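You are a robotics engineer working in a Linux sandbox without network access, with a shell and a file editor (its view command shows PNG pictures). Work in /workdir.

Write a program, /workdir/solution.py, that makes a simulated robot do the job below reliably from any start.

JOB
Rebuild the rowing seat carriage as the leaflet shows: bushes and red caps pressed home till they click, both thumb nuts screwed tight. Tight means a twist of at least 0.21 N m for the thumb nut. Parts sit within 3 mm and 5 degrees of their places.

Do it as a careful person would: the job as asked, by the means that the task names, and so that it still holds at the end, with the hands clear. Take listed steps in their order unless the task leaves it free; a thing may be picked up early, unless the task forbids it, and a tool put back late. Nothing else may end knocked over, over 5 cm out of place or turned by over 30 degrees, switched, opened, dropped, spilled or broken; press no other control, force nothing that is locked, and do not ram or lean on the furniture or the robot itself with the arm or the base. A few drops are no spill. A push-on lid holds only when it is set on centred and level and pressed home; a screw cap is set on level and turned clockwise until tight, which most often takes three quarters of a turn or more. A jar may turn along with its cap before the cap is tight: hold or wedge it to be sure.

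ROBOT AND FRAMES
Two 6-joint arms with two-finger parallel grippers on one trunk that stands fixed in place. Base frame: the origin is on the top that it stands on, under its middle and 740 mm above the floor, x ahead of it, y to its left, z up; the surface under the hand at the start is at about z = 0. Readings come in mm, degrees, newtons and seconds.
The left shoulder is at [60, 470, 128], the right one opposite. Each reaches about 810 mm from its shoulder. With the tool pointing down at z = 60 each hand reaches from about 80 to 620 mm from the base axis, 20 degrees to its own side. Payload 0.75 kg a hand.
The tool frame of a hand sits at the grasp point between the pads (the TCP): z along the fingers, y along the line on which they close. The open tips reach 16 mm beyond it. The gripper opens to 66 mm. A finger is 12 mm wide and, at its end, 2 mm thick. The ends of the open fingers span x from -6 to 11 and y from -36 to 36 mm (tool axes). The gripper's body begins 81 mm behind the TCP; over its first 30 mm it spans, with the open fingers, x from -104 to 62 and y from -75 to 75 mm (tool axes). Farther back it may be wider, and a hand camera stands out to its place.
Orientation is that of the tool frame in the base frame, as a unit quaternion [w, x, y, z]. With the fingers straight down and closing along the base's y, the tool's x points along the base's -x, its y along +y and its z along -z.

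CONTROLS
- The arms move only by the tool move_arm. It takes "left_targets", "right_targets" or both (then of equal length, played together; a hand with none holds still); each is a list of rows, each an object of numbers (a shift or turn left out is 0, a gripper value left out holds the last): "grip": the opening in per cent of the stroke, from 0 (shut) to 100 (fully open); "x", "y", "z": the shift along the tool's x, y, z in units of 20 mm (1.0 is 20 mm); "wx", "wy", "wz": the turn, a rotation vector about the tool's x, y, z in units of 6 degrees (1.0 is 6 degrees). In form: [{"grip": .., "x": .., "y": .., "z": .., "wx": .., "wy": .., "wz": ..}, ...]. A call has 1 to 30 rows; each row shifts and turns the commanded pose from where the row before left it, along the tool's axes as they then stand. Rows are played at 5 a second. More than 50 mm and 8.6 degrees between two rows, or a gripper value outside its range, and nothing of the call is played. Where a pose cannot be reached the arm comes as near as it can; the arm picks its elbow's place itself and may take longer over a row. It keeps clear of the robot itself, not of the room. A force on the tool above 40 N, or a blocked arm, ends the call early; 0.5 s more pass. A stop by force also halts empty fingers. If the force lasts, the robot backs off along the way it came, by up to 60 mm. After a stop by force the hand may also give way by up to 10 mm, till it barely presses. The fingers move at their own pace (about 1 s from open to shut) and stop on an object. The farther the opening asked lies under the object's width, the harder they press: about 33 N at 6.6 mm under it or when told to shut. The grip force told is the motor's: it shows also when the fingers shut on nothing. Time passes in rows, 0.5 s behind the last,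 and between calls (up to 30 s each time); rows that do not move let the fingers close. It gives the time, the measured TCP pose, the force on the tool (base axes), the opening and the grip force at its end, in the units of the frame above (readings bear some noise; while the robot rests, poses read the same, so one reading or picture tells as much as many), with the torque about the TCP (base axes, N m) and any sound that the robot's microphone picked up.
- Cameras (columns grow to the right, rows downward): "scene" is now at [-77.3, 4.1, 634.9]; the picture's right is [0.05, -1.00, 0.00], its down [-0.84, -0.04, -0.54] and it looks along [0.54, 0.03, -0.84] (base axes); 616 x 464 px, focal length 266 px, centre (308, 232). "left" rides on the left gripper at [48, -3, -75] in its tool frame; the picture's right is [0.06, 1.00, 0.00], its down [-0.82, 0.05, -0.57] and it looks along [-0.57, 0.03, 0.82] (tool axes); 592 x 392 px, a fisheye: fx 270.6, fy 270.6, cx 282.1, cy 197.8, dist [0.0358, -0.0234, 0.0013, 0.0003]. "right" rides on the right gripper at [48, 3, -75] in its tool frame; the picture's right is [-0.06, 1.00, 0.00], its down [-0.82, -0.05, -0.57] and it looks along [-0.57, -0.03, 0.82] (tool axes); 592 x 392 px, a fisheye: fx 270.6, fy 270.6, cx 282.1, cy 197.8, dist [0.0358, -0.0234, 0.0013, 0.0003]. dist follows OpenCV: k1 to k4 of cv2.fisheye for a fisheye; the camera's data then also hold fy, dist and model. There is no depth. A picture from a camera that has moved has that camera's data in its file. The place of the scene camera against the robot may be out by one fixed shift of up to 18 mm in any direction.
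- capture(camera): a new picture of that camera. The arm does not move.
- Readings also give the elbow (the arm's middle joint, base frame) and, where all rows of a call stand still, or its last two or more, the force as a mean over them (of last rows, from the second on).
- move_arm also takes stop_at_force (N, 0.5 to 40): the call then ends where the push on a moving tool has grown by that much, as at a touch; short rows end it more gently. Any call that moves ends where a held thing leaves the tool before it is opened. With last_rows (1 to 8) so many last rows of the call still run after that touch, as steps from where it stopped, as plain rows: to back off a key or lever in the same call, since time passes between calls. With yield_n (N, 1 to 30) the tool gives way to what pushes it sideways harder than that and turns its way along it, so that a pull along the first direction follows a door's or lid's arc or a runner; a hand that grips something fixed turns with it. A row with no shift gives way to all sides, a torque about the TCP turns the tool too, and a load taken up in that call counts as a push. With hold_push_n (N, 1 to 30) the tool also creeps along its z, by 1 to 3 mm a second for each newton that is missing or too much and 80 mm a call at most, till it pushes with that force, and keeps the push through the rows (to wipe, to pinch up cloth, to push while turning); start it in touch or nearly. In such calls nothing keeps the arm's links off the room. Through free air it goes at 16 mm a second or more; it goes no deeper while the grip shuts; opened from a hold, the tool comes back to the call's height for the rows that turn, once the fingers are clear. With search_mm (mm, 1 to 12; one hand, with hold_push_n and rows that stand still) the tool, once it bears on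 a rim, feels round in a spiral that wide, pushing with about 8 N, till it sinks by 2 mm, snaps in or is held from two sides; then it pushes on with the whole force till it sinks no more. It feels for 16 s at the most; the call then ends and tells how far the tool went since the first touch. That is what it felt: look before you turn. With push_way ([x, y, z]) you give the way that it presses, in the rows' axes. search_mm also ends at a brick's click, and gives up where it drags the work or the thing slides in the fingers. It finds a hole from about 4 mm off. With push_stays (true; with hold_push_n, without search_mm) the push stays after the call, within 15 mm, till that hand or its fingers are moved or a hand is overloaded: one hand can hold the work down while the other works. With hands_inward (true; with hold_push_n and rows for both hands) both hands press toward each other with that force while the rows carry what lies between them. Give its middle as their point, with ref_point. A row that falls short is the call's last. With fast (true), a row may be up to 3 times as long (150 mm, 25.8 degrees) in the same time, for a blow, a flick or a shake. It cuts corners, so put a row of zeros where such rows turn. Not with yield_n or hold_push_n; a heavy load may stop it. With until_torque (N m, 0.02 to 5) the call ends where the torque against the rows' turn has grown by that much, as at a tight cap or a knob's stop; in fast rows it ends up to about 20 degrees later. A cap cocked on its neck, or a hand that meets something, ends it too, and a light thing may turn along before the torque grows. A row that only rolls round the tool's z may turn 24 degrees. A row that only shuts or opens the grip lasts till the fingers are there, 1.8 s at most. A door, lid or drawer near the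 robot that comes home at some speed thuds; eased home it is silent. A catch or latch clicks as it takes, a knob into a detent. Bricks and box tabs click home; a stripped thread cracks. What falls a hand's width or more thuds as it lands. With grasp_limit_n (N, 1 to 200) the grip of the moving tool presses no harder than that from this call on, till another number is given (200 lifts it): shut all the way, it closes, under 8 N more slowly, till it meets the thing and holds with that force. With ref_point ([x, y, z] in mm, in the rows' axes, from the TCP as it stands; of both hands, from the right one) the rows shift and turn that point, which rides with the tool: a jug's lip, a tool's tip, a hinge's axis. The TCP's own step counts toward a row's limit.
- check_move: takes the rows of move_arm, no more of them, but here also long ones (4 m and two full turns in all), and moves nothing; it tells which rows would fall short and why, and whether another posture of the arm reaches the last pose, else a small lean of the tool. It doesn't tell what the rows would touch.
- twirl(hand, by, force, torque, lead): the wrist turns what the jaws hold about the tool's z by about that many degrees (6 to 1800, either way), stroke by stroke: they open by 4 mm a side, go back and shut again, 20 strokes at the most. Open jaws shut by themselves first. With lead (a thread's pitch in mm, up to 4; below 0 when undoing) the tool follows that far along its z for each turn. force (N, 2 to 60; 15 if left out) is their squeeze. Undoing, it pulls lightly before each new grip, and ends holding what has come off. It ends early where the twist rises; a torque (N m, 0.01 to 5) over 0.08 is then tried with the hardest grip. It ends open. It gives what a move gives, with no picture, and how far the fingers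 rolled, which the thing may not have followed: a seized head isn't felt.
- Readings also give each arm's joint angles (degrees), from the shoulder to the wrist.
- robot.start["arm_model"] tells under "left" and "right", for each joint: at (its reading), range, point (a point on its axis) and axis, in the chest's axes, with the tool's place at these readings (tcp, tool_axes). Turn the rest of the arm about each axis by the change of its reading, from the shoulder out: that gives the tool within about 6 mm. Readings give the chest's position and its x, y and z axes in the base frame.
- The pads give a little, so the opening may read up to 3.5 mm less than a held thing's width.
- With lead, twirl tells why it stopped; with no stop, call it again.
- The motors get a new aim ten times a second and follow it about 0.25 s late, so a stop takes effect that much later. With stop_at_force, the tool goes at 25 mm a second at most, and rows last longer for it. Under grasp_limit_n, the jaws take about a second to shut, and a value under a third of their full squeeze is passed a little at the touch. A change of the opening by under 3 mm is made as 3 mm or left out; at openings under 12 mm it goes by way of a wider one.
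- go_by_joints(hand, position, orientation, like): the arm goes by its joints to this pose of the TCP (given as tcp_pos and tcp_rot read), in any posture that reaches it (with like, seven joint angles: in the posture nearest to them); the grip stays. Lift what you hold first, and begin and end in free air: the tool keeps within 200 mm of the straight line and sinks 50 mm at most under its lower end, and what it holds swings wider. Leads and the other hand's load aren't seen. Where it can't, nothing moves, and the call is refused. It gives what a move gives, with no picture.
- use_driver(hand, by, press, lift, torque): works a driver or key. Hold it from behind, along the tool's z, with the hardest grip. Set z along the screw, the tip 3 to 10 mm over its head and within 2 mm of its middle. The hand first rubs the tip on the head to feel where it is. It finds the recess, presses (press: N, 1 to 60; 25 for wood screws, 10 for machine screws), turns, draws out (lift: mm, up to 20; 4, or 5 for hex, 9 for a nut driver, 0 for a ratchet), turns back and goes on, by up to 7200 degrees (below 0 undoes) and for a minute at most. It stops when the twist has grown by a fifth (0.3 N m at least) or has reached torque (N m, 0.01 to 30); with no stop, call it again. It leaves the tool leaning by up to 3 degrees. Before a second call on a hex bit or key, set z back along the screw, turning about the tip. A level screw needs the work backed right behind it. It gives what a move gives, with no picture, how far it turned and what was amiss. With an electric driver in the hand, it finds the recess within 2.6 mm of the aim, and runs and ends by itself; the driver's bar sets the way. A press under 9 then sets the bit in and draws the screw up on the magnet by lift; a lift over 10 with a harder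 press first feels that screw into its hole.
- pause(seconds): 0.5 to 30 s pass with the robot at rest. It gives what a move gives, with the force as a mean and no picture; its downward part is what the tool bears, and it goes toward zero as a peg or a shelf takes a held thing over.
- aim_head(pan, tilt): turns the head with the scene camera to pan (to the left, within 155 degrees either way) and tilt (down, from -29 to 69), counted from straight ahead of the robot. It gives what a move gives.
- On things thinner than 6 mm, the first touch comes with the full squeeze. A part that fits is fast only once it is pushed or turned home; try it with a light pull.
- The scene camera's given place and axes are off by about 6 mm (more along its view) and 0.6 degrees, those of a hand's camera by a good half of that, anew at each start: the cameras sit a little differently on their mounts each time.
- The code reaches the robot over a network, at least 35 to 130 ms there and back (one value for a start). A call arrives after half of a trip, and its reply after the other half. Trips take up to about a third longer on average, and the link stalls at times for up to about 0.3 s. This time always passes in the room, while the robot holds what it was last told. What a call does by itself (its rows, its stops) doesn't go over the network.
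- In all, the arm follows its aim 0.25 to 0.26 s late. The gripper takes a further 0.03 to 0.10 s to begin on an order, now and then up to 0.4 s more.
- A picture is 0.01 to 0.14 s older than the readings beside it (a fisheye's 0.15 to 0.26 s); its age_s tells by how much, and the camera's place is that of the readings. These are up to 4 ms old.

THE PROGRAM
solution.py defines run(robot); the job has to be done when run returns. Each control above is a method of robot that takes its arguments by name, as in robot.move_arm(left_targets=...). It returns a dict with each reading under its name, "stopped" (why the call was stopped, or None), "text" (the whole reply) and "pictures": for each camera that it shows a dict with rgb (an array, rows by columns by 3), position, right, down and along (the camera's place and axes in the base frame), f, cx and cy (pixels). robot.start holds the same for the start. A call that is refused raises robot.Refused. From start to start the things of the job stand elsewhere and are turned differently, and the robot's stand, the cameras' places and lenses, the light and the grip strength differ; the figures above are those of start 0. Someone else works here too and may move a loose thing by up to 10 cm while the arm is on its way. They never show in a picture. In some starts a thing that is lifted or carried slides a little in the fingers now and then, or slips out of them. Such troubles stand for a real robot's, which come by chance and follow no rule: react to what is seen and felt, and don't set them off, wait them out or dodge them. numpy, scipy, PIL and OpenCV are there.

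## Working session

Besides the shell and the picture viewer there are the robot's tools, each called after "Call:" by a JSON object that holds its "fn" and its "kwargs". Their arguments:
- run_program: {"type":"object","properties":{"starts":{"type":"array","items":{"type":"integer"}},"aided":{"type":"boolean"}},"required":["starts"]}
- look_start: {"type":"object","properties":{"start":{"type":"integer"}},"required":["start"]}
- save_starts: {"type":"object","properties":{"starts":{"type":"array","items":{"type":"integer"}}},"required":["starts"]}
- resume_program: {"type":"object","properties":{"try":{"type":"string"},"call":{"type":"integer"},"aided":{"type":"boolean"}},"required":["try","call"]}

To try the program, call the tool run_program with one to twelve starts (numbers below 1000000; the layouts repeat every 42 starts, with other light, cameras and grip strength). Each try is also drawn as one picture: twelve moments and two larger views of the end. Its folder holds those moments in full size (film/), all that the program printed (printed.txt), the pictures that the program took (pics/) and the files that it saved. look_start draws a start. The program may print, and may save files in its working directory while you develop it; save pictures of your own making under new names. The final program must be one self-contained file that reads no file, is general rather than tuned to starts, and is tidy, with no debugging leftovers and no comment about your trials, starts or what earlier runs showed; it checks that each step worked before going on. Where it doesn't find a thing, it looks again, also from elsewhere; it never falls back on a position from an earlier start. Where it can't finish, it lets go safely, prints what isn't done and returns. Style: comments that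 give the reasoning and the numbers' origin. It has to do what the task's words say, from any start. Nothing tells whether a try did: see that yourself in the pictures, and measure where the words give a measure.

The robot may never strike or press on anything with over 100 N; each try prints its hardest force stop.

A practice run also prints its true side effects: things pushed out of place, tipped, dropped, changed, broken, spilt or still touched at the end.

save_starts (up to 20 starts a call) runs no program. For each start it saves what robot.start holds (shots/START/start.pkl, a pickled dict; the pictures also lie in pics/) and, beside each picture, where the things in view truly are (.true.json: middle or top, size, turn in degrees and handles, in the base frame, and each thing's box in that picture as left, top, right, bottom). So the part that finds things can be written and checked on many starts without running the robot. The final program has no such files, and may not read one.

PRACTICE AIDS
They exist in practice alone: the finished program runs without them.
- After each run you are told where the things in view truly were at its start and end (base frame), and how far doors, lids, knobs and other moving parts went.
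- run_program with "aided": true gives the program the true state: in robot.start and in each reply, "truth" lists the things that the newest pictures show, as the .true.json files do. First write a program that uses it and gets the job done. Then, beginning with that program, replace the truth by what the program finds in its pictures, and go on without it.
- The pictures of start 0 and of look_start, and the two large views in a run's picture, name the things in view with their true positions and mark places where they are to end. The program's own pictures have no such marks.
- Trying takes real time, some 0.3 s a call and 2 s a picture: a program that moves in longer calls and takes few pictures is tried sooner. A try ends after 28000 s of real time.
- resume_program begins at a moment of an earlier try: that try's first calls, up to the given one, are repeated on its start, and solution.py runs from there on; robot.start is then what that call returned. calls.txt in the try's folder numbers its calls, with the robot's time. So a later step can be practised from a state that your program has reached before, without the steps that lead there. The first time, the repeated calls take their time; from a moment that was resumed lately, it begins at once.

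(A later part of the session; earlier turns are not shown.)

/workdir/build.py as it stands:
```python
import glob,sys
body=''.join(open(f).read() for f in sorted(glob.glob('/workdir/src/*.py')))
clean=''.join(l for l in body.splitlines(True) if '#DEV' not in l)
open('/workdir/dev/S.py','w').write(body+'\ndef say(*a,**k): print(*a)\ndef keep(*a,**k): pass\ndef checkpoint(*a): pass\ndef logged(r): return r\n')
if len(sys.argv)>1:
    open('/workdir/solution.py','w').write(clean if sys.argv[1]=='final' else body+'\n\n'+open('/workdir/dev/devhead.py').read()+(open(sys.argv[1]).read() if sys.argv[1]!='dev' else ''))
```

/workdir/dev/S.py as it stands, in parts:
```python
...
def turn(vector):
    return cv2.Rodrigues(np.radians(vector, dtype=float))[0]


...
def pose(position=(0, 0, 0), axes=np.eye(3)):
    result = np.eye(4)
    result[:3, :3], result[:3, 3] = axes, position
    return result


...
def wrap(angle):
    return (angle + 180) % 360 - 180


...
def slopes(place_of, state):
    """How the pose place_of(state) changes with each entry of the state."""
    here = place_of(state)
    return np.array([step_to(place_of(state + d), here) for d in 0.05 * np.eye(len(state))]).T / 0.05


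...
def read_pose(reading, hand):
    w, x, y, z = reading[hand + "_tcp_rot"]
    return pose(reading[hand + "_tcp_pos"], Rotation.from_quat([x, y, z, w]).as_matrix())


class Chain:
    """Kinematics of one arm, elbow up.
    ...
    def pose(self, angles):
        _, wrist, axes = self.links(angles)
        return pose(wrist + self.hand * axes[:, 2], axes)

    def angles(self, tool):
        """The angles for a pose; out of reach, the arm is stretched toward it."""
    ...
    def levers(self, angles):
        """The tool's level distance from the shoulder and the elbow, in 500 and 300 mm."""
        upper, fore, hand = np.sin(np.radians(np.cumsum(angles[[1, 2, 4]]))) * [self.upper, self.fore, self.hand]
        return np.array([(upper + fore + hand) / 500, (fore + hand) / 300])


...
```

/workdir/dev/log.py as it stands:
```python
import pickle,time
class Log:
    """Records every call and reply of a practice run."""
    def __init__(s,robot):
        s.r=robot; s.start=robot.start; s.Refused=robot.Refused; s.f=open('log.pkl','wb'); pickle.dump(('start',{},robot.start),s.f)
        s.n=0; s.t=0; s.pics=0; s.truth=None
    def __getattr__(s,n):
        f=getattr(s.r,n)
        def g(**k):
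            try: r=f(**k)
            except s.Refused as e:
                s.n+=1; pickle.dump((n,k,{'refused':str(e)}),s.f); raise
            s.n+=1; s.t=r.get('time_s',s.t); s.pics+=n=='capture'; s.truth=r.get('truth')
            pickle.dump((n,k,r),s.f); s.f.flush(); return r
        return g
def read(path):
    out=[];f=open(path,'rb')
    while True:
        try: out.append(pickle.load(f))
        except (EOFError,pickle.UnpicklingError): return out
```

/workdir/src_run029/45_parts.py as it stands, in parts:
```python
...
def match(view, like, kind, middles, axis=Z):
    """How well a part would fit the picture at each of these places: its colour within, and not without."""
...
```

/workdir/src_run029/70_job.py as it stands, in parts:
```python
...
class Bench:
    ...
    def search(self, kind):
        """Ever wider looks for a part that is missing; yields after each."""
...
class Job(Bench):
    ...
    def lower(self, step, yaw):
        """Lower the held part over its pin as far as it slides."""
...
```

```bash
cd /workdir; grep -n "STEP 2\b" -A 75 runs/029_start65/notes.txt | cut -c1-220 | sed -n 1,130p
```

```text
59:[76 p21 t141] STEP 2 seat roller
60-[76 p21 t141] candidate seat roller 3.01 left [208.8 210.2  24.9] [0. 0. 1.] 0.61 -60.21 0
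61-[80 p22 t150]    sees bronze bush [264.  144.8   8. ] 0 0.98; seat roller [207.2 202.5  24.9] 0 0.85; guide roller [229.5 288.8  11. ] 0 0.77;
62-[80 p22 t150] candidate seat roller -4.99 left [207.2 202.5  24.9] [0. 0. 1.] 0.85 -61.18 0
63-[82 p23 t152]    near 0.77 [-0.4 -0.3  0.3 -0.1 -0.2  0. ]
64-[83 p23 t154]    settle [ 1.9 -1.7  1.4] [-0.4 -0.2  0.2]
65-[84 p23 t155]    settle [-0.6 -0.1  2.9] [-0.1  0.5  0. ]
66-[85 p23 t157]    reach [ 0.4 -1.3 -0.3] [-1.2 -0.3  0. ] [0.1, -0.5, 1.4] 
67-[86 p23 t159]    grip 47.40 33.20 [-0.4, 1.3, 4.4]
68-[88 p24 t160]    load seat roller 0.65 [ 0.8  0.  43.9] [  1.8   0.1 -57.3] 47.40
69-[88 p24 t160] hand over 0.07 (array([120.,  80.,   0.]), 270)
70-[90 p25 t163]    load seat roller 0.63 [ 0.7 -0.1 43.8] [  1.9   0.  -57.3] 47.40
71-[91 p25 t165]    reach [ 0.8 -3.7 -8.5] [-1.8  0.1  0.2] [-0.1, 0.7, -1.0] stopp
72-[93 p25 t168] candidate seat roller 0.01 right [119.2  82.9  24.9] [0. 0. 1.] 1.00 83.90 0
73-[97 p26 t179]    sees seat roller [121.8  88.   24.9] 0 0.69;
74-[97 p26 t179] candidate seat roller -7.99 right [121.8  88.   24.9] [0. 0. 1.] 0.69 83.70 0
75-[99 p27 t180]    near 0.71 [ 1.7 -1.2  0.8 -0.1 -0.   0. ]
76-[100 p27 t182]    settle [ 1.6 -0.8  3.1] [0.2 0.5 0. ]
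77-[101 p27 t184]    settle [0.8 1.6 2.4] [ 0.9  0.7 -0. ]
78-[102 p27 t185]    settle [0.3 0.  2.8] [0.4 0.9 0.1]
79-[103 p27 t188]    reach [-0.8 -0.2  0.8] [ 1.6  1.  -0.1] [-0.4, 0.3, 1.0] 
80-[104 p27 t190]    grip 47.00 32.60 [-0.6, 1.9, 4.5]
81-[106 p28 t191]    load seat roller 0.73 [ 2.3  0.3 41.1] [  1.6  -0.7 -57.3] 47.00
82-[108 p29 t196]    load seat roller 0.62 [ 2.9  0.4 40.5] [  1.9  -0.7 -57.3] 47.00
83-[108 p29 t196]    frame right 1.00 74 [-0.4  0.9  0.1  0.1  0.   0. ]
84-[109 p29 t198]    settle [ 1.3 -0.5  2.4] [0.8 0.6 0.1]
85-[110 p29 t199]    settle [ 1.2 -0.5  2.3] [0.7 0.6 0.1]
86-[111 p29 t200]    settle [-1.2  0.3  3.7] [ 0.9  1.2 -0.1]
87-[112 p29 t202]    settle [0.3 0.1 2.3] [0.7 1.  0.1]
88-[113 p29 t204]    reach [  1.8   1.5 -59.3] [ 1.5  0.4 -0.2] [-1.1, -3.8, -1.2] stopp
89-[114 p29 t206]    reach [  2.2   1.5 -49.2] [ 3.1 -0.6 -0.2] [-0.2, 0.7, -7.3] stopp
90-[115 p29 t210]    reach [  2.7   0.2 -17. ] [ 2.2  0.  -0.5] [-0.6, -0.5, 1.8] 
91-[116 p29 t212]    reach [ 4.   2.  -9.2] [ 2.6 -0.  -0.8] [1.0, 3.7, -2.0] 
92-[117 p29 t214]    reach [ 4.7  2.3 -6.7] [ 2.6 -0.1 -0.8] [3.2, 8.9, -1.9] 
93-[118 p29 t216]    reach [ 4.6  2.3 -5.7] [ 2.3 -0.1 -0.7] [3.7, 15.0, 1.8] 
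94-[121 p30 t219]    check 0.61 [-3.7 -0.3  1.9  0.1 -0.1  0. ]
95-[121 p30 t219]    check 0.63 [-3.7 -0.2  2.1  0.1 -0.1  0. ]
96-[121 p30 t219] STEP 3 seat roller
97-[121 p30 t219] candidate seat roller 69.68 right [364.8  96.   24.9] [0. 0. 1.] 0.37 31.71 24
98-[124 p31 t223]    sees bronze bush [266.5 146.5   8. ] 0 0.89; seat roller [364.   92.8  24.9] 0 0.53;
99-[124 p31 t223] candidate seat roller 30.58 right [364.   92.8  24.9] [0. 0. 1.] 0.53 46.63 24
100-[126 p32 t226]    near 0.80 [-0.8 -0.9  1.6 -0.2 -0.   0. ]
101-[127 p32 t228]    settle [ 1.  -0.4 -1.8] [-0.3 -0.2 -0.1]
102-[128 p32 t230]    reach [ 0.4  0.1 -0.8] [-0.6  1.3  0.1] [-2.3, -4.3, 0.2] 
103-[129 p32 t232]    grip 46.40 33.20 [-1.2, -3.1, 2.3]
104-[131 p33 t233]    load seat roller 0.88 [17.6  0.4 40.9] [-25.   -0.5 -51.5] 46.40
105-[131 p33 t233] hand over 0.25 (array([ -40., -160.,    0.]), 90)
106-[133 p34 t238]    load seat roller 0.94 [17.5  0.3 40.9] [-24.9  -0.5 -51.6] 46.40
107-[134 p34 t241]    reach [ 0.9  0.5 -8.9] [0.8 0.8 0.1] [0.6, 1.7, 1.6] stopp
108-[136 p34 t244] candidate seat roller 0.09 right [ -41.2 -160.2   24.9] [0. 0. 1.] 1.00 108.10 0
109-[139 p35 t247]    sees seat roller [ -40.8 -160.    24.9] 0 0.62;
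110-[139 p35 t247] candidate seat roller -7.99 right [ -40.8 -160.    24.9] [0. 0. 1.] 0.62 108.02 0
111-[141 p36 t249]    near 0.74 [ 0.4 -0.1 -0.1 -0.2 -0.  -0. ]
112-[142 p36 t251]    settle [ 2.6  1.  -0.4] [ 0.2 -0.2 -0.1]
113-[143 p36 t252]    settle [-0.1  0.7  0.9] [-0.   0.4 -0.2]
114-[144 p36 t254]    reach [-0.1  1.3  0.4] [ 1.1  0.8 -0.1] [0.2, 1.0, 1.5] 
115-[145 p36 t256]    grip 47.00 32.10 [0.3, -1.0, 5.0]
116-[147 p37 t258]    load seat roller 0.79 [ 0.9  0.1 43.5] [  1.5  -0.3 -57.3] 47.00
117-[149 p38 t261]    load seat roller 0.75 [ 1.3  0.2 43. ] [  1.7  -0.3 -57.3] 47.00
118-[149 p38 t261]    frame right 0.79 63 [ 3.  -0.  -0.3 -0.  -0.5 -0.1]
119-[150 p38 t263]    settle [0.6 1.2 0.8] [-0.2 -0.8 -0.1]
120-[151 p38 t265]    settle [-0.2  0.3  0.7] [-0.4 -0.5 -0.1]
121-[152 p38 t267]    reach [  0.2   0.1 -58.2] [ 0.  -0.7 -0.2] [-0.2, 0.0, -1.4] stopp
122-[153 p38 t268]    reach [  2.3   2.3 -58.3] [ 1.  -1.5 -0.1] [-1.5, -1.7, -1.1] stopp
123-[154 p39 t268]    load seat roller 0.75 [ 1.7  0.1 43. ] [  0.9  -0.3 -57.3] 47.00
124-[155 p39 t275]    search stopped in row 3 (right hand): it sank and bears again, or is held from two sides; the commanded pose is now the measured one the right tool went since the first touch: [-2.4, 0.5, -55.0] [  
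125-[156 p39 t277]    reach [ 3.5  1.  -3.3] [ 1.5 -1.2 -0. ] [-0.8, -0.1, 2.7] stopp
126-[159 p40 t280]    check 0.67 [-1.6  0.5  1.4 -0.2  0.1 -0. ]
127-[159 p40 t280]    check 0.72 [-1.6  0.4  1.8 -0.1  0.1  0. ]
128-[159 p40 t280] STEP 4 bronze bush
129-[159 p40 t280] candidate bronze bush 0.09 right [376.8 -76.    8. ] [0. 0. 1.] 0.92 66.22 0
130-[162 p41 t283]    sees bronze bush [376. -76.   8.] 0 0.96;
131-[162 p41 t283] candidate bronze bush -7.96 right [376. -76.   8.] [0. 0. 1.] 0.96 51.29 0
132-[164 p42 t286]    near 0.77 [-1.6  0.7 -0.  -0.   0.   0. ]
133-[165 p42 t287]    settle [ 1.7 -0.6  2.3] [-0.2 -0.5 -0.3]
134-[166 p42 t289]    settle [0.7 0.7 2.7] [ 0.2 -0.2 -0.3]
```

```bash
cd /workdir/dev; cat t100.py; cat t95.py; grep -n "smooth\|AXLES\|THIN_PINS\|ALL_PINS" ../src/40_things.py; sed -n 1,91p ../src/40_things.py | cut -c1-150
```

```text
from replay import *
import sys,glob,re
for d in sorted(sum((glob.glob(f'/workdir/runs/{n}_start*') for n in sys.argv[1:]),[])):
    try: L=read(d+'/log.pkl'); notes=open(d+'/notes.txt').read()
    except Exception as e: continue
    steps=[(int(m[1]),m[2]) for m in re.finditer(r'\[(\d+) p\d+ t\d+\] STEP (\d+ .*)',notes)]
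    out=[];last=None
    for i,(n,k,r) in enumerate(L):
        for t in r.get('truth',[]) or []:
            if 'frame' in t['name']:
                key=(t['centre'][2],t['tilt'])
                if key!=last and (last or key!=(55.,0)):
                    cur=[s for s in steps if s[0]<=i]
                    out.append(f"{i}:{cur[-1][1] if cur else ''}:z{key[0]:.0f}t{key[1]}{'S' if r.get('stopped') else ''}{k.get('stop_at_force','')}")
                last=key; break
    print(d[-11:],' '.join(out)[:400],flush=True)
from replay import *
import sys
def things(T):
    if isinstance(T,dict): return [t for v in T.values() for t in things(v)] if 'name' not in T else [T]
    if isinstance(T,list): return [t for v in T for t in things(v)]
    return []
run,name,lo,hi=sys.argv[1],sys.argv[2],int(sys.argv[3]),int(sys.argv[4])
L=read(f'/workdir/runs/{run}/log.pkl')
for i in range(lo,min(hi+1,len(L))):
    n,k,r=L[i]
    ts={(tuple(t['centre']),t['tilt'],tuple(t['foot_top_z'])) for t in things(r.get('truth',[])) if name in t['name'] and t['centre'][2]>60}
    print(i,n,k.get('stop_at_force',''),r.get('time_s'),r.get('right_tcp_pos'),r.get('right_force'),r.get('right_width'),sorted(ts),[l for l in r['text'].splitlines() if 'heard' in l])
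34:# A part whose underside is below "smooth" is 13 mm past its pin's last shoulder, and can no longer cock on it.
35:Pin = namedtuple("Pin", "x y radius top smooth")
36:AXLES = [Pin(13.5, side * 70.0, 6.0, 101.5, 74.0) for side in (1, -1)]
37:THIN_PINS = [Pin(-36.5, side * 36.0, 4.0, 104.5, 86.0) for side in (1, -1)]
38:ALL_PINS = Pin(0.0, 0.0, 0.0, 104.5, 98.0)      # the side plate goes over all four at once


# ------------------------------------------------------------------ shapes
# Each has a hull of points, and tells the signed distance of points given in its own axes.

class Box:
    def __init__(self, low, high):
        self.low, self.high = np.array(low, float), np.array(high, float)
        self.hull = np.array(list(product(*zip(self.low, self.high))))

    def distance(self, points):
        beyond = np.maximum(self.low - points, points - self.high)
        return length(np.maximum(beyond, 0)) + np.minimum(beyond.max(-1), 0)


class Post:
    def __init__(self, radius, height):
        self.radius, self.height = radius, height
        self.hull = np.vstack([radius * spokes(10) + z * Z for z in (0, height)])

    def distance(self, points):
        half = self.height / 2
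        beyond = np.stack([length(points[..., :2]) - self.radius, abs(points[..., 2] - half) - half], -1)
        return length(np.maximum(beyond, 0)) + np.minimum(beyond.max(-1), 0)


# ------------------------------------------------------------------ the frame
# Sizes were measured in close pictures. The frame's axes: origin on the table under
# its middle, x toward the side of the thick axles, y along its length.

DECK = 28.0                                     # top of the frame's plate
DECK_HALF = np.array([59.6, 95.6])              # where grey meets the tray's wood
TRAY_HALF = np.array([73.0, 109.0])
# A part whose underside is below "smooth" is 13 mm past its pin's last shoulder, and can no longer cock on it.
Pin = namedtuple("Pin", "x y radius top smooth")
AXLES = [Pin(13.5, side * 70.0, 6.0, 101.5, 74.0) for side in (1, -1)]
THIN_PINS = [Pin(-36.5, side * 36.0, 4.0, 104.5, 86.0) for side in (1, -1)]
ALL_PINS = Pin(0.0, 0.0, 0.0, 104.5, 98.0)      # the side plate goes over all four at once


def rectangle(half, height):
    corners = np.array([[1, 1], [-1, 1], [-1, -1], [1, -1], [1, 1]]) * half
    return joined([straight([*a, height], [*b, height], [*unit(a + b), 0]) for a, b in zip(corners, corners[1:])])


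DECK_EDGES = rectangle(DECK_HALF, DECK)

# The part of the table that the arms can reach, as a grid of 4 mm cells.
CELL = 4.0
CORNER = np.array([-120.0, -640.0])
GROUND = np.stack(np.meshgrid(*map(np.arange, CORNER, [760, 640], [CELL] * 2), [0.0], indexing="ij"), -1)[:, :, 0]
FROM_SHOULDER = np.hypot(GROUND[..., 0] - 60, abs(GROUND[..., 1]) - 470)
UNDER_ARMS = (FROM_SHOULDER < 112) | ((GROUND[..., 0] < 30) & (abs(GROUND[..., 1]) > 390))    # their feet and clamps
IN_REACH = (FROM_SHOULDER < 730) & (abs(GROUND[..., 1]) < 560) & ~UNDER_ARMS


def cells_of(points):
    cells = np.clip(((points[..., :2] - CORNER) / CELL).round().astype(int), 0, np.array(GROUND.shape[:2]) - 1)
    return cells[..., 0], cells[..., 1]


def greyness(view):
    return ramp(-view.tones[..., :2].sum(-1), 0.12, 0.3)


def brownness(view):
    return ramp(view.tones[..., 0], 0.04, 0.14) * ramp(view.tones[..., 1], -0.1, 0)


def best_rectangle(layers, yaws):
    """Place and yaw of the best match of (map, half size, rim only, weight) layers on the grid."""
    offsets = np.stack(np.mgrid[-35:36, -35:36], -1) * CELL
    best = -np.inf, None, None
    for yaw in yaws:
        local, score = abs(offsets @ turn(Z * yaw)[:2, :2]), 0
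        for image, half, rim, weight in layers:
            inside = (half - local).min(-1)
            kernel = ((inside > 0) & (inside < (rim or np.inf))).astype(np.float32)
            score = score + weight * cv2.filter2D(image, -1, kernel / kernel.sum(), borderType=cv2.BORDER_CONSTANT)
        cell = np.unravel_index(score.argmax(), score.shape)
        if score[cell] > best[0]:
            best = score[cell], GROUND[cell][:2], yaw
    return best


def spot_frame(view):
    """Rough place and yaw of the frame: a grey plate in a brown rim. None if there is none."""
    pixels = view.project(GROUND + Z * DECK)
    grey, brown = sample(greyness(view), pixels), sample(brownness(view), pixels)
    score, place, yaw = best_rectangle([(grey, DECK_HALF, 0, 1), (brown - grey, TRAY_HALF, 13, 1)], range(-90, 90, 6))
    return np.r_[place, yaw] if score > 1.0 else None
```

```bash
cd /workdir/dev; cat devhead.py; ls x*.py; cat x9.py 2>/dev/null | head -40
```

```text
import sys,pickle,traceback; sys.path.insert(0,'/workdir/dev')
from log import Log
np.set_printoptions(precision=1,suppress=True,linewidth=220)
_notes=open('notes.txt','w'); _log=[None]
def say(*a):
    L=_log[0]
    print(f"[{L.n} p{L.pics} t{L.t:.0f}]",*[f"{x:.2f}" if isinstance(x,(float,np.floating)) else x for x in a],file=_notes,flush=True)
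def logged(robot):
    _log[0]=Log(robot); return _log[0]
_kept=open('kept.pkl','wb')
def keep(tag,view,**k):
    pickle.dump(dict(tag=tag,n=view.n,pose=view.pose,usable=np.packbits(view.usable>0),**k),_kept); _kept.flush()
_init=View.__init__
def _new(s,p): _init(s,p); s.n=_log[0].n
View.__init__=_new
def _plain(job):
    def parts(ps): return [(p.kind.name,p.place,p.score,p.close) for p in ps]
    r=job.room
    return dict(mean=job.belief.mean,cov=job.belief.cov,fitted=parts(r.fitted),loose=parts(r.loose),upset=[k.name for k in r.upset],heights=r.heights.astype(np.float16),top=r.top,
      hands=[dict({k:getattr(h,k) for k in('angles','command','sure','way','lag','lag_cov','bias')},reading={k:v for k,v in h.reading.items() if k not in('pictures','truth')}) for h in job.hands])
_cp=open('states.pkl','wb')
def checkpoint(job,done):
    pickle.dump((done,_log[0].n,_plain(job)),_cp); _cp.flush()
_run=run
def run(robot):
    try: _run(robot)
    except Exception: say(traceback.format_exc()); print('CRASH')
x1.py
x2.py
x3.py
x4.py
x5.py
x6.py
x7.py
x8.py
x9.py

# snap thresholds under a straight push; grasps of the side plate
def _truth(job,name):
    T=job.robot.truth or []
    return [(t['centre'],t['tilt']) for t in T if name in t['name'] and t['centre'][2]>30]
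def _caps(job):
    hand=job.right
    for step in STEPS[-2:]:
        job.mounted,job.home,job.tried,job.turned=None,False,[],0.
        job.fetch(CAP); yaw=job.aim(step)
        hand.reach(job.holding_at(step,step.seat+step.proud-3,yaw),4,force=6)
        if hand.carried.place[2,3]>step.pin.top-2: job.feel_for_pin(8)
        say('SET',hand.clicked,_truth(job,'cap'))
        hand.load=None; job.mount(step); hand.grip(29); hand.withdraw(30); hand.look()
        top=step.seat+CAP.height
        yaw=job.best_yaw(step,lambda yaw:job.tips_at(step,top,yaw),6,())
        hand.travel(hand.nearest(job.tips_at(step,top+28,yaw)),6)
        hand.settle(hand.raised(job.tips_at(step,top+step.proud,yaw),7))
        path=hand.line_to(job.tips_at(step,top+2,yaw),4); hand.follow(path[1:]); seat=path[-1]
        levers=-np.degrees(slopes(lambda a:hand.tool(a)@pose(hand.focus),seat)[2])/1000
        hand.clicked=False
        for F in (8,14,18,22,26,30,34,38):
            ok=hand.follow([seat+(F-2)*levers/hand.STIFFNESS,seat+F*levers/hand.STIFFNESS,seat+F*levers/hand.STIFFNESS])
            say('PUSH',F,hand.clicked,hand.reading['right_force'],(hand.reading['stopped'] or '')[20:80],hand.width,carry(invert(job.belief.frame())@hand.tool(),TIP*Z+PAD_X*X)-[step.pin.x,step.pin.y,0],_truth(job,'cap'))
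            if not ok or hand.clicked: break
        hand.withdraw(20)
        for F in (30,45,55):
            if F>30 and hand.clicked: break
            hand.settle(hand.raised(job.tips_at(step,top+step.proud,yaw),7))
            hand.bear_down(job.tips_at(step,top,yaw),F)
            say('BEAR',F,hand.clicked,hand.reading['right_force'],(hand.reading['stopped'] or '')[20:80],hand.width,_truth(job,'cap'))
            hand.withdraw(20)
def _plate(job):
    hand=job.right; grasp=Hand.grasp
    for dz,dy in ((0,0),(2,0),(4,0),(0,3),(0,-3),(0,0)):
        def g(part,yaw,tilt):
            t=grasp(part,yaw,tilt)
            return shifted(t,dz*part.axis+dy*part.place[:3,1]) if part.kind is PLATE else t
        Hand.grasp=staticmethod(g)
        try:
```

```bash
cd /workdir/dev; cat > t101.py <<'E'
# stops in lower(): height of the part's underside after the stop, force, frame lift
from replay import *
import sys,glob,re
seat={'ring':28,'seat':36,'bron':84,'guid':28,'slee':50,'spac':28}
rows=[]
for d in sorted(sum((glob.glob(f'/workdir/runs/{n}_start*') for n in sys.argv[1:]),[])):
    try: L=read(d+'/log.pkl'); notes=open(d+'/notes.txt').read().splitlines()
    except Exception as e: continue
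    step=None;inlower=False
    def fr(i):
        for j in range(i,min(i+4,len(L))):
            for t in L[j][2].get('truth',[]) or []:
                if 'frame' in t['name']: return t['centre'][2]-55
    for l in notes:
        m=re.match(r'\[(\d+) p\d+ t\d+\] (.*)',l)
        if not m: continue
        n,txt=int(m[1]),m[2].strip()
        if txt.startswith('STEP'): step=int(txt.split()[1]); inlower=False
        if txt.startswith('frame right') and step is not None and step<10: inlower=True;k=0
        if txt.startswith(('check','TROUBLE','candidate')): inlower=False
        if inlower and txt.startswith('reach'):
            v=[float(x) for x in re.findall(r'-?\d+\.\d*',txt)]
            s=[28,28,36,36,84,84,28,28,50,50][step]
            h=s-2-v[2]
            rows.append((step//2,h,'stopp' in txt,fr(n),np.hypot(v[0],v[1]),np.hypot(v[3],v[4]),v[6:9],d[-11:],n,k,re.search(r'went|backed|gave',L[n][2]['text']) ))
            k+=1
import pickle; pickle.dump([r[:10] for r in rows],open('../tmp/t101.pkl','wb'))
for kind,name in enumerate(['ring','seat roller','bush','guide','sleeve']):
    R=[r for r in rows if r[0]==kind]
    print(name,len(R),'first',sum(r[9]==0 for r in R),'first unstopped',sum(r[9]==0 and not r[2] for r in R))
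    for lo,hi in((100,130),(90,100),(84,90),(78,84),(70,78),(60,70),(50,60),(42,50),(20,42)):
        Q=[r for r in R if r[2] and lo<=r[1]<hi]
        if Q: print('   stop',lo,hi,len(Q),'lifted',sum((r[3] or 0)>.5 for r in Q),[round(r[3]) for r in Q if (r[3] or 0)>.5])
for r in rows:
    if r[2] and (r[3] or 0)>.5: print(r[0],f'{r[1]:.0f} lift {r[3]:.0f} off {r[4]:.1f} tilt {r[5]:.1f}',*r[6:10])
E
python3 t101.py 025 026 027 028 029
```

```text
ring 235 first 96 first unstopped 36
   stop 90 100 77 lifted 0 []
   stop 84 90 13 lifted 2 [2, 3]
   stop 78 84 1 lifted 0 []
   stop 20 42 3 lifted 0 []
seat roller 182 first 93 first unstopped 65
   stop 90 100 29 lifted 3 [1, 2, 2]
   stop 84 90 8 lifted 1 [3]
   stop 78 84 6 lifted 2 [1, 5]
   stop 70 78 9 lifted 5 [1, 1, 4, 7, 1]
   stop 60 70 6 lifted 3 [1, 1, 1]
   stop 20 42 4 lifted 3 [1, 1, 2]
bush 243 first 92 first unstopped 68
   stop 100 130 28 lifted 0 []
   stop 90 100 22 lifted 2 [2, 2]
   stop 84 90 3 lifted 0 []
guide 94 first 88 first unstopped 79
   stop 100 130 1 lifted 0 []
   stop 20 42 8 lifted 1 [2]
sleeve 99 first 86 first unstopped 74
   stop 100 130 4 lifted 0 []
   stop 90 100 2 lifted 0 []
   stop 50 60 10 lifted 0 []
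0 90 lift 2 off 1.6 tilt 1.5 [0.7, 1.5, -1.6] 025_start33 53 1
1 65 lift 1 off 3.2 tilt 2.2 [-1.7, -1.4, -4.6] 025_start41 128 0
1 63 lift 1 off 3.2 tilt 2.5 [-0.8, 0.3, -5.1] 025_start41 129 1
1 36 lift 1 off 1.8 tilt 1.6 [-1.2, -0.8, 0.8] 025_start43 130 0
1 67 lift 1 off 2.4 tilt 2.3 [1.1, 1.2, -6.9] 026_start50 140 2
1 93 lift 1 off 3.9 tilt 1.7 [-0.8, -1.8, -2.9] 026_start53 118 1
1 78 lift 1 off 2.5 tilt 4.8 [-1.5, -2.0, -3.0] 026_start53 166 2
1 78 lift 1 off 2.9 tilt 5.5 [-1.5, -2.1, -3.0] 026_start53 167 3
1 71 lift 1 off 3.4 tilt 4.8 [-0.3, -1.2, -2.8] 026_start53 171 5
1 37 lift 1 off 2.1 tilt 1.8 [-1.3, -0.6, 2.7] 026_start54 169 0
1 87 lift 3 off 2.0 tilt 0.7 [-2.3, -4.8, -5.3] 026_start55 106 1
1 70 lift 4 off 5.9 tilt 2.9 [0.1, -1.2, -2.4] 026_start55 109 4
1 71 lift 7 off 8.5 tilt 3.9 [1.7, 2.1, 0.9] 026_start55 110 5
1 74 lift 1 off 2.6 tilt 3.4 [-0.9, -1.9, -3.6] 029_start54 169 2
0 88 lift 3 off 3.7 tilt 2.8 [0.3, 1.2, -2.5] 029_start56 51 1
1 83 lift 5 off 2.7 tilt 3.2 [-0.2, 0.7, -7.3] 029_start65 114 1
1 92 lift 2 off 0.2 tilt 0.7 [-0.2, 0.0, -1.4] 029_start65 152 0
1 92 lift 2 off 3.3 tilt 1.8 [-1.5, -1.7, -1.1] 029_start65 153 1
1 37 lift 2 off 3.6 tilt 1.9 [-0.8, -0.1, 2.7] 029_start65 156 2
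2 93 lift 2 off 1.2 tilt 0.7 [0.4, 1.3, 2.1] 029_start65 175 0
2 92 lift 2 off 0.1 tilt 1.4 [-0.6, -1.4, 0.9] 029_start65 230 0
3 32 lift 2 off 1.9 tilt 1.8 [-0.4, -1.0, -1.3] 029_start65 277 0
```

```bash
cd /workdir; grep -n "STEP 13" -A 75 runs/029_start56/notes.txt | cut -c1-240 | grep -v "sees\|settle\|candidate" | head -70; for s in 48 90 62 54 45 66 67 68 69 70; do echo == $s; grep -A 200 "STEP 13" runs/029_start$s/notes.txt | grep "bear\|cap at\|search" | cut -c1-170; done
```

```text
453:[576 p123 t960] STEP 13 push cap
455-[579 p124 t966]    near 1.00 [ 1.3  1.9  0.6  0.  -0.  -0. ]
457-[581 p124 t969]    reach [0.9 2.4 1.3] [1.8 0.1 0.4] [0.1, -1.8, 1.8] 
458-[582 p124 t970]    grip 16.80 32.20 [1.2, -1.4, 1.5]
459-[584 p125 t971]    load push cap 1.00 [ 0.2 -0.2 18.2] [  0.7  -0.1 -57.3] 16.80
460-[586 p126 t974]    load push cap 1.00 [ 0.6 -0.2 17.7] [  0.6   0.  -57.3] 16.80
461-[586 p126 t974]    frame right 0.97 80 [-0.2 -0.3  1.  -0.2 -0.   0. ]
466-[591 p126 t981]    reach [ 1.1  1.3 -3.4] [ 0.4 -1.   0. ] [-1.7, -1.5, -1.6] stopp
467-[591 p126 t981]    cap at [ -1.1  -1.3 100.9]
468-[592 p126 t984]    bear 10 False [-1.1, -2.4, -1.5]  [-0.1 -0.6 -5.3  1.2 -0.6  0. ]
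469-[593 p126 t988]    bear 26 False [-2.3, -3.2, -1.9]  [ 0.1 -0.3 -5.   1.1 -0.9  0.1]
470-[594 p126 t991]    bear 29 False [-1.4, -2.8, -1.2]  [-0.6 -1.3 -8.3  1.  -0.6 -0.1]
471-[594 p126 t991] TROUBLE the push cap does not go over its pin 
472-[598 p127 t997]    load push cap 1.00 [ 0.2 -0.2 18. ] [  0.7  -0.  -57.3] 16.80
473-[598 p127 t997]    frame right 0.95 57 [ 0.1  0.9 -0.9  0.1  0.   0.1]
474-[600 p128 t1000]    load push cap 1.00 [ 0.2 -0.1 18. ] [  0.8  -0.1 -57.3] 16.80
475-[600 p128 t1000]    frame right 0.88 90 [-0.4 -0.1 -1.  -0.   0.  -0.3]
476-[602 p129 t1005]    load push cap 1.00 [ 0.2 -0.2 18.1] [  0.8  -0.  -57.3] 16.80
477-[602 p129 t1005]    frame right 0.88 52 [ 1.2 -1.1  0.5 -0.1  0.   0.1]
478-[603 p130 t1005]    load push cap 1.00 [ 0.2 -0.2 18. ] [  0.8  -0.  -57.3] 16.80
479-[605 p131 t1010]    load push cap 0.96 [ 0.7 -0.2 17.5] [  0.6   0.  -57.3] 16.80
480-[605 p131 t1010]    frame right 0.80 87 [ 0.4  0.3 -0.8  0.2 -0.  -0.2]
482-[607 p131 t1014]    reach [0.7 0.4 1.3] [ 0.9 -0.2 -0.2] [0.0, -1.6, 4.5] 
483-[607 p131 t1014]    cap at [-0.7 -0.4 96.2]
484-[608 p131 t1017]    bear 10 True [-2.2, -5.3, -6.4]  [-0.2  0.2 -0.4 -0.   0.  -0. ]
485-[611 p132 t1019]    check 0.98 [-0.6 -0.5  0.3  0.  -0.  -0. ]
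486-[611 p132 t1019]    check 0.97 [-0.9 -0.5  0.9  0.1 -0.  -0. ]
487-[611 p132 t1019] STEP 14 push cap
488-[613 p133 t1023] loose
492-[617 p135 t1029]    near 1.00 [-1.3 -0.2 -0.1 -0.  -0.1 -0. ]
494-[619 p135 t1032]    reach [0.5 0.6 2.5] [ 0.8 -1.1  0.2] [0.2, -0.2, 0.3] 
495-[620 p135 t1033]    grip 17.20 31.30 [-1.6, -1.0, 2.1]
496-[622 p136 t1035]    load push cap 1.00 [ 1.4 -0.1 18. ] [  1.4   0.1 -57.3] 17.20
497-[624 p137 t1038]    load push cap 0.96 [ 1.4 -0.1 18.2] [  1.5   0.  -57.3] 17.20
498-[624 p137 t1038]    frame right 0.94 71 [-0.6  0.8 -0.3 -0.1  0.2 -0.1]
501-[627 p137 t1043]    reach [ 0.6 -1.   0.3] [ 0.9  0.3 -0.1] [-0.2, 1.5, 1.6] 
502-[627 p137 t1043]    cap at [-0.6  1.  97.2]
503-[628 p137 t1046]    bear 10 False [-2.7, -0.8, -0.1]  [-0.3 -0.2 -2.6  0.1 -0.1  0. ]
504-[629 p137 t1048]    bear 26 False [-0.4, -2.3, -2.0]  [ 0.1 -0.3 -0.5  0.3 -0.3  0.1]
505-[630 p137 t1052]    bear 29 False [-1.0, -1.2, -1.1]  [ 0.1  0.1 -0.3  0.2 -0.2  0.2]
506-[633 p138 t1054]    check 0.98 [-0.8  0.4  1.3 -0.  -0.1 -0. ]
507-[633 p138 t1054]    check 0.98 [-1.   0.2  1.9 -0.  -0.1 -0. ]
509-[636 p138 t1060]    bear 29.00 True [-1.0, -2.6, -0.9]  [-0.8  0.1 -1.2  0.5 -0.2  0.3]
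510-[639 p139 t1063]    check 0.93 [-0.4  0.1 -0.2  0.1 -0.   0. ]
511-[639 p139 t1063]    check 0.93 [-0.6 -0.1  0.5  0.1 -0.  -0. ]
== 48
[599 p128 t1021]    cap at [-0.8 -0.5 98.8]
[600 p128 t1024]    bear 10 True [2.7, 3.5, -2.5]  [ 0.4  0.3 -1.4  0.2 -0.1  0. ]
[645 p142 t1097]    cap at [-0.5 -0.1 98.6]
[646 p142 t1100]    bear 10 False [-0.3, 0.3, -0.7]  [ 0.6  0.4 -1.7  0.5 -0.3 -0. ]
[647 p142 t1104]    bear 26 True [3.3, 4.4, -3.0]  [-0.5  0.2  1.5  0.3  0.   0.2]
== 90
[623 p123 t1058]    cap at [-0.  -0.3 98.2]
[624 p123 t1061]    bear 10 True [0.7, -0.2, -7.6]  [ 0.5  0.6 -0.9  0.  -0.1  0.1]
[658 p132 t1112]    cap at [-0.6 -0.1 97.3]
[659 p132 t1115]    bear 10 True [-0.5, -3.9, -7.7]  [-0.1 -0.2  0.3  0.2 -0.1  0.1]
== 62
[536 p110 t877]    cap at [  0.2   0.9 102.9]
[537 p110 t880]    search stopped in row 3 (right hand): it sank and bears again, or is held from two sides; the commanded pose is now the measured one the right tool wen
[538 p110 t883]    bear 10 False [-0.9, -3.4, -2.0]  [ 0.4 -0.1 -3.7 -0.2  0.1 -0.1]
[539 p110 t886]    bear 26 False [0.9, -0.3, 0.3]  [-0.2  0.2 -0.4  0.1 -0.   0. ]
[540 p110 t889]    bear 29 False [1.3, 1.9, 0.4]  [-0.1 -0.2  0.1 -0.3  0.1  0.1]
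[547 p111 t899]    bear 29.00 True [-1.0, -2.5, -1.3]  [-0.4  0.1 -1.2 -0.5 -1.1  0.5]
[565 p116 t926]    cap at [-0.1  0.9 98.6]
[566 p116 t929]    bear 10 False [0.1, 2.6, -0.7]  [-0.2 -0.3 -1.9  0.  -0.   0. ]
[567 p116 t932]    bear 26 True [-0.7, 0.4, -5.0]  [ 0.6 -0.2  0.   0.1 -0.3  0. ]
== 54
[544 p116 t915]    cap at [-1.1 -1.1 97.3]
[545 p116 t918]    bear 10 False [-1.3, -0.9, 0.4]  [-0.4  0.1 -2.3  0.1  0.2 -0.2]
[546 p116 t921]    bear 26 True [-0.4, -4.3, -5.5]  [ 0.4  0.2 -1.   0.  -0.2 -0.3]
[565 p121 t946]    cap at [-1.2 -0.3 96.7]
[566 p121 t949]    bear 10 False [0.6, 1.7, -2.8]  [ 0.5  0.1 -4.4 -0.2  0.1 -0.1]
[567 p121 t952]    bear 26 False [1.9, 2.6, -0.8]  [-0.5  0.4 -5.3  0.1  0.3 -0.1]
[568 p121 t956]    bear 29 False [0.0, 2.0, -2.1]  [ 0.5 -0.2 -3.2  0.2 -0.3  0.2]
[577 p122 t968]    bear 29.00 True [0.0, 1.5, 2.1]  [ 0.   0.3 -0.9  0.2 -0.1 -0.1]
== 45
[536 p111 t912]    cap at [-1.9 -1.1 98.4]
[537 p111 t915]    bear 10 False [1.6, -0.3, -0.7]  [ -0.8  -1.4 -11.1   0.5  -0.3   0.4]
[538 p111 t923]    search stopped in row 3 (right hand): it sank and bears again, or is held from two sides; the commanded pose is now the measured one the right tool wen
[579 p125 t988]    cap at [-1.1  1.1 97.2]
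[580 p125 t991]    bear 10 True [-0.9, -2.0, -6.4]  [ 0.2 -0.1 -1.1  0.1  0.1 -0.1]
== 66
[517 p109 t839]    cap at [ 1.  -0.8 97.8]
[518 p109 t842]    bear 10 False [0.0, -1.5, -1.3]  [ 0.1  0.7 -1.9  0.2 -0.2 -0.4]
[519 p109 t845]    bear 26 True [-0.5, -1.4, -3.3]  [ 0.6  0.4 -0.6  0.2 -0.1  0. ]
[536 p113 t868]    cap at [  0.2   0.3 102.9]
[537 p113 t871]    search stopped in row 3 (right hand): it sank and bears again, or is held from two sides; the commanded pose is now the measured one the right tool wen
[538 p113 t874]    bear 10 True [0.9, -0.6, -4.0]  [ 0.2  0.   0.4  0.2 -0.1 -0. ]
== 67
[861 p209 t1541]    cap at [ 0.2 -0.2 98.8]
[862 p209 t1544]    bear 10 False [-1.5, -4.0, -2.6]  [-0.2  0.3 -3.3  0.2  0.1 -0.2]
[863 p209 t1547]    bear 26 True [-0.1, -1.4, -5.6]  [ 0.3  0.1 -1.2  0.2 -0.1  0.2]
[883 p214 t1578]    cap at [-0.7  0.1 98.2]
[884 p214 t1581]    bear 10 True [0.8, -0.2, -7.2]  [ 0.   0.7 -0.8  0.5 -0.2 -0.1]
== 68
[561 p107 t917]    cap at [-0.5 -0.6 96.7]
[562 p107 t920]    bear 10 True [-0.2, -0.2, -3.6]  [ 0.2  0.1 -0.7  0.1 -0.1  0. ]
[580 p112 t944]    cap at [-0.5 -0.2 96.5]
[581 p112 t947]    bear 10 False [1.2, 0.0, -1.4]  [-0.1 -0.1 -1.7 -0.1  0.  -0.2]
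[582 p112 t950]    bear 26 True [1.4, 0.0, -5.6]  [-0.1  0.7 -0.3  0.2 -0.   0. ]
== 69
[557 p112 t905]    cap at [-0.2 -0.2 98.1]
[558 p112 t908]    bear 10 False [0.1, 0.3, -0.7]  [  0.2  -0.8 -10.5  -0.9   0.2   0.1]
[559 p112 t917]    search stopped in row 3 (right hand): it sank and bears again, or is held from two sides; the commanded pose is now the measured one the right tool wen
[560 p112 t920]    bear 26 True [-1.1, -2.5, -0.7]  [-0.1  0.4 -0.   0.5 -0.2 -0. ]
[577 p116 t942]    cap at [-0.   0.3 98.4]
[578 p116 t945]    bear 10 False [-1.3, -1.9, -0.3]  [-0.1 -0.1 -3.3  0.1 -0.1 -0. ]
[579 p116 t948]    bear 26 True [-0.9, -0.8, -4.7]  [ 0.3  0.1 -0.6  0.1 -0.3 -0.1]
== 70
[597 p140 t1063]    cap at [-0.9 -1.1 97.4]
[598 p140 t1066]    bear 10 False [-1.4, -0.9, -1.1]  [-0.2 -0.5 -2.5 -0.1  0.2  0. ]
[599 p140 t1069]    bear 26 True [1.0, -1.2, -5.9]  [ 0.3  0.4 -0.1  0.1 -0.1 -0. ]
[618 p145 t1094]    cap at [ 0.2  0.8 98.2]
[619 p145 t1097]    bear 10 False [-0.4, -0.9, -1.1]  [ 0.1  0.1 -1.9  0.2 -0.1  0.2]
[620 p145 t1100]    bear 26 True [-0.6, 1.1, -0.9]  [-0.3 -0.1 -0.5 -0.1 -0.2  0. ]
```

```bash
cd /workdir; python3 build.py >/dev/null; cd dev; cat replay.py | head -50; cat log.py; cat > t102.py <<'E'
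# does the wrench reading tell the command?
from replay import *
import S,sys,glob,pickle
from scipy.spatial.transform import Rotation
out=[]
for d in sorted(sum((glob.glob(f'/workdir/runs/{n}_start*') for n in sys.argv[1:]),[])):
    L=read(d+'/log.pkl'); start=L[0][2]
    ch=S.Chain(start,'right'); cmd=None
    for i,(n,k,r) in enumerate(L):
        if 'right_tcp_pos' not in r: continue
        if n=='go_by_joints' and k['hand']=='right':
            w,x,y,z=k['orientation']; cmd=S.pose(k['position'],Rotation.from_quat([x,y,z,w]).as_matrix()) if not r['stopped'] else None
        elif n=='move_arm' and k.get('right_targets'):
            if r['stopped'] or 'hold_push_n' in k or 'out of reach' in r['text']: cmd=None
            if cmd is None: continue
            for row in k['right_targets']:
                cmd=cmd@S.pose([20*row.get(a,0) for a in 'xyz'],S.turn([6*row.get(a,0) for a in('wx','wy','wz')]))
        else: continue
        if cmd is None: continue
        q=ch.angles(S.read_pose(r,'right')); qc=ch.angles(cmd)
        J=S.slopes(ch.pose,q)   # mm or deg per deg
        tau=np.degrees(J[:3].T@r['right_force'])/1000+J[3:].T@r['right_torque']
        out.append((int(d.split('start')[1]),i,q,S.wrap(qc-q),tau,ch.levers(q),J,r['right_width'],n=='go_by_joints',len(k.get('right_targets',[])),r['right_force']))
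pickle.dump(out,open('../tmp/t102.pkl','wb')); print(len(out))
E
python3 t102.py 029
```

```text
import sys; sys.path.insert(0,'/workdir/dev')
from S import *; from log import read
np.set_printoptions(precision=2,suppress=True,linewidth=200)
def jac(ch,q):
    return np.array([step_to(ch.pose(q+d),ch.pose(q)) for d in .01*np.eye(6)]).T/.01
def torques(ch,q,r,h):
    J=jac(ch,q); return (J[:3].T@np.array(r[h+'_force'])/1000+np.radians(J[3:]).T@np.array(r[h+'_torque']))*57.296
def commands(L,h):
    """yield (index, name, args, reply, list of commanded poses)"""
    cmd=None
    for i,(n,k,r) in enumerate(L):
        path=[]
        if n=='go_by_joints' and k['hand']==h:
            w,x,y,z=k['orientation']; cmd=pose(k['position'],Rotation.from_quat([x,y,z,w]).as_matrix()); path=[cmd]
        elif n=='move_arm' and h+'_targets' in k and cmd is not None:
            for row in k[h+'_targets']:
                cmd=cmd@pose([20*row.get(a,0) for a in 'xyz'],turn([6*row.get(a,0) for a in('wx','wy','wz')])); path.append(cmd)
        if path: yield i,n,k,r,path
def crop(v,pix,size=360,gam=1,pts=(),pad=8):
    lo,hi=pix.min(0),pix.max(0); c=np.round((lo+hi)/2); s=int((hi-lo).max()/2+pad)
    im=cv2.getRectSubPix(v.rgb,(2*s+1,2*s+1),tuple(map(float,c)))
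    im=cv2.resize((255*(im[:,:,::-1]/255.)**gam).astype(np.uint8),(size,size),interpolation=cv2.INTER_CUBIC); k=size/(2*s+1)
    for u in pts: cv2.circle(im,tuple((((u-c+s+.5)*k-.5)*16).astype(int)),14,(0,255,0),-1,cv2.LINE_AA,4)
    return im[::-1,::-1].copy() if v.dist is not None else im
def hand_view(L,i,arms):
    """view of capture i with the given arms' beliefs"""
    h=L[i][1]['camera']; a=arms[h]; r=[x[2] for x in L[:i] if h+'_tcp_pos' in x[2]][-1]; a.note(r)
    class R:
        def capture(s,camera): return L[i][2]
    a.robot=R(); return a.picture()
def new_arms(L):
    class R: start=L[0][2]
    b=Belief(); arms={h:Arm(R,h,b) for h in('left','right')}
    for h,a in arms.items(): a.find_fingers(R.start['pictures'][h])
    return arms
class End(BaseException): pass
class Replay:
    """Gives the logged replies in order."""
    class Refused(Exception): pass
    def __init__(s,run,stop=10**9):
        import glob
        s.L=read(glob.glob(f'/workdir/runs/{run}/log.pkl')[0]); s.start=s.L[0][2]; s.n=0; s.stop=stop
    def __getattr__(s,n):
        def g(**k):
            s.n+=1
            if s.n>=len(s.L) or s.n>s.stop or s.L[s.n][0]!=n: s.n-=1; s.asked=n,k; raise End()
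            if 'refused' in s.L[s.n][2]: raise s.Refused(s.L[s.n][2]['refused'])
            return s.L[s.n][2]
        return g
def heightmap(room,marks=()):
import pickle,time
class Log:
    """Records every call and reply of a practice run."""
    def __init__(s,robot):
        s.r=robot; s.start=robot.start; s.Refused=robot.Refused; s.f=open('log.pkl','wb'); pickle.dump(('start',{},robot.start),s.f)
        s.n=0; s.t=0; s.pics=0; s.truth=None
    def __getattr__(s,n):
        f=getattr(s.r,n)
        def g(**k):
            try: r=f(**k)
            except s.Refused as e:
                s.n+=1; pickle.dump((n,k,{'refused':str(e)}),s.f); raise
            s.n+=1; s.t=r.get('time_s',s.t); s.pics+=n=='capture'; s.truth=r.get('truth')
            pickle.dump((n,k,r),s.f); s.f.flush(); return r
        return g
def read(path):
    out=[];f=open(path,'rb')
    while True:
        try: out.append(pickle.load(f))
        except (EOFError,pickle.UnpicklingError): return out
4106
```

```bash
cd /workdir/dev; cat > t103.py <<'E'
import pickle,numpy as np
np.set_printoptions(precision=2,suppress=True,linewidth=200)
D=pickle.load(open('../tmp/t102.pkl','rb'))
D=[d for d in D if abs(d[3]).max()<8 and (d[8] or d[9]>1)]
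st=np.array([d[0] for d in D]); dq=np.array([d[3] for d in D]); tau=np.array([d[4] for d in D]); lev=np.array([d[5] for d in D]); J=np.array([d[6] for d in D])
print(len(D))
res=np.zeros_like(dq)
for j in range(6):
    A=np.c_[tau[:,j],lev,np.ones(len(D))]
    c=np.linalg.lstsq(A,dq[:,j])[0]; r=dq[:,j]-A@c; res[:,j]=r
    print(j,'coef',c,'K',-1/c[0],'sd raw',dq[:,j].std().round(2),'res',r.std().round(3),'per start',np.array([r[st==s].mean() for s in sorted(set(st))]))
e=np.einsum('nij,nj->ni',J,res); print('cart',e.std(0),np.percentile(abs(e),99,axis=0))
E
python3 t103.py
```

```text
3473
0 coef [-0.3   0.26 -0.52  0.16] K 3.3332440640377445 sd raw 0.41 res 0.397 per start [-0.05  0.1   0.04 -0.06 -0.36  0.08  0.15  0.01 -0.08  0.06  0.05  0.03]
1 coef [-0.29 -1.16 -0.88  0.7 ] K 3.4534303952965835 sd raw 0.82 res 0.679 per start [ 0.14 -0.03 -0.01  0.05  0.1   0.19 -0.25  0.07 -0.33  0.03  0.11 -0.15]
2 coef [-0.32  0.12 -0.32 -0.11] K 3.1424111767505094 sd raw 0.66 res 0.597 per start [-0.26  0.19  0.   -0.23 -0.16 -0.13  0.18 -0.04  0.55 -0.06 -0.16  0.15]
3 coef [-0.27 -0.15  0.34 -0.19] K 3.674759184992994 sd raw 0.26 res 0.257 per start [-0.16 -0.14 -0.06  0.09  0.    0.01  0.05 -0.    0.2  -0.02  0.04 -0.02]
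4 coef [-0.04 -0.33  0.08  0.08] K 25.646688960356677 sd raw 0.38 res 0.372 per start [ 0.13 -0.11  0.01  0.15 -0.14  0.03 -0.04  0.03 -0.11  0.02  0.09 -0.06]
5 coef [-5.92  0.22 -0.14 -0.04] K 0.1690060295254168 sd raw 0.43 res 0.345 per start [ 0.08  0.02  0.03 -0.02 -0.12 -0.05 -0.    0.01  0.11  0.06  0.01 -0.09]
cart [3.09 1.99 5.46 0.63 0.42 0.46] [11.47  5.42 12.21  1.4   1.08  1.27]
```

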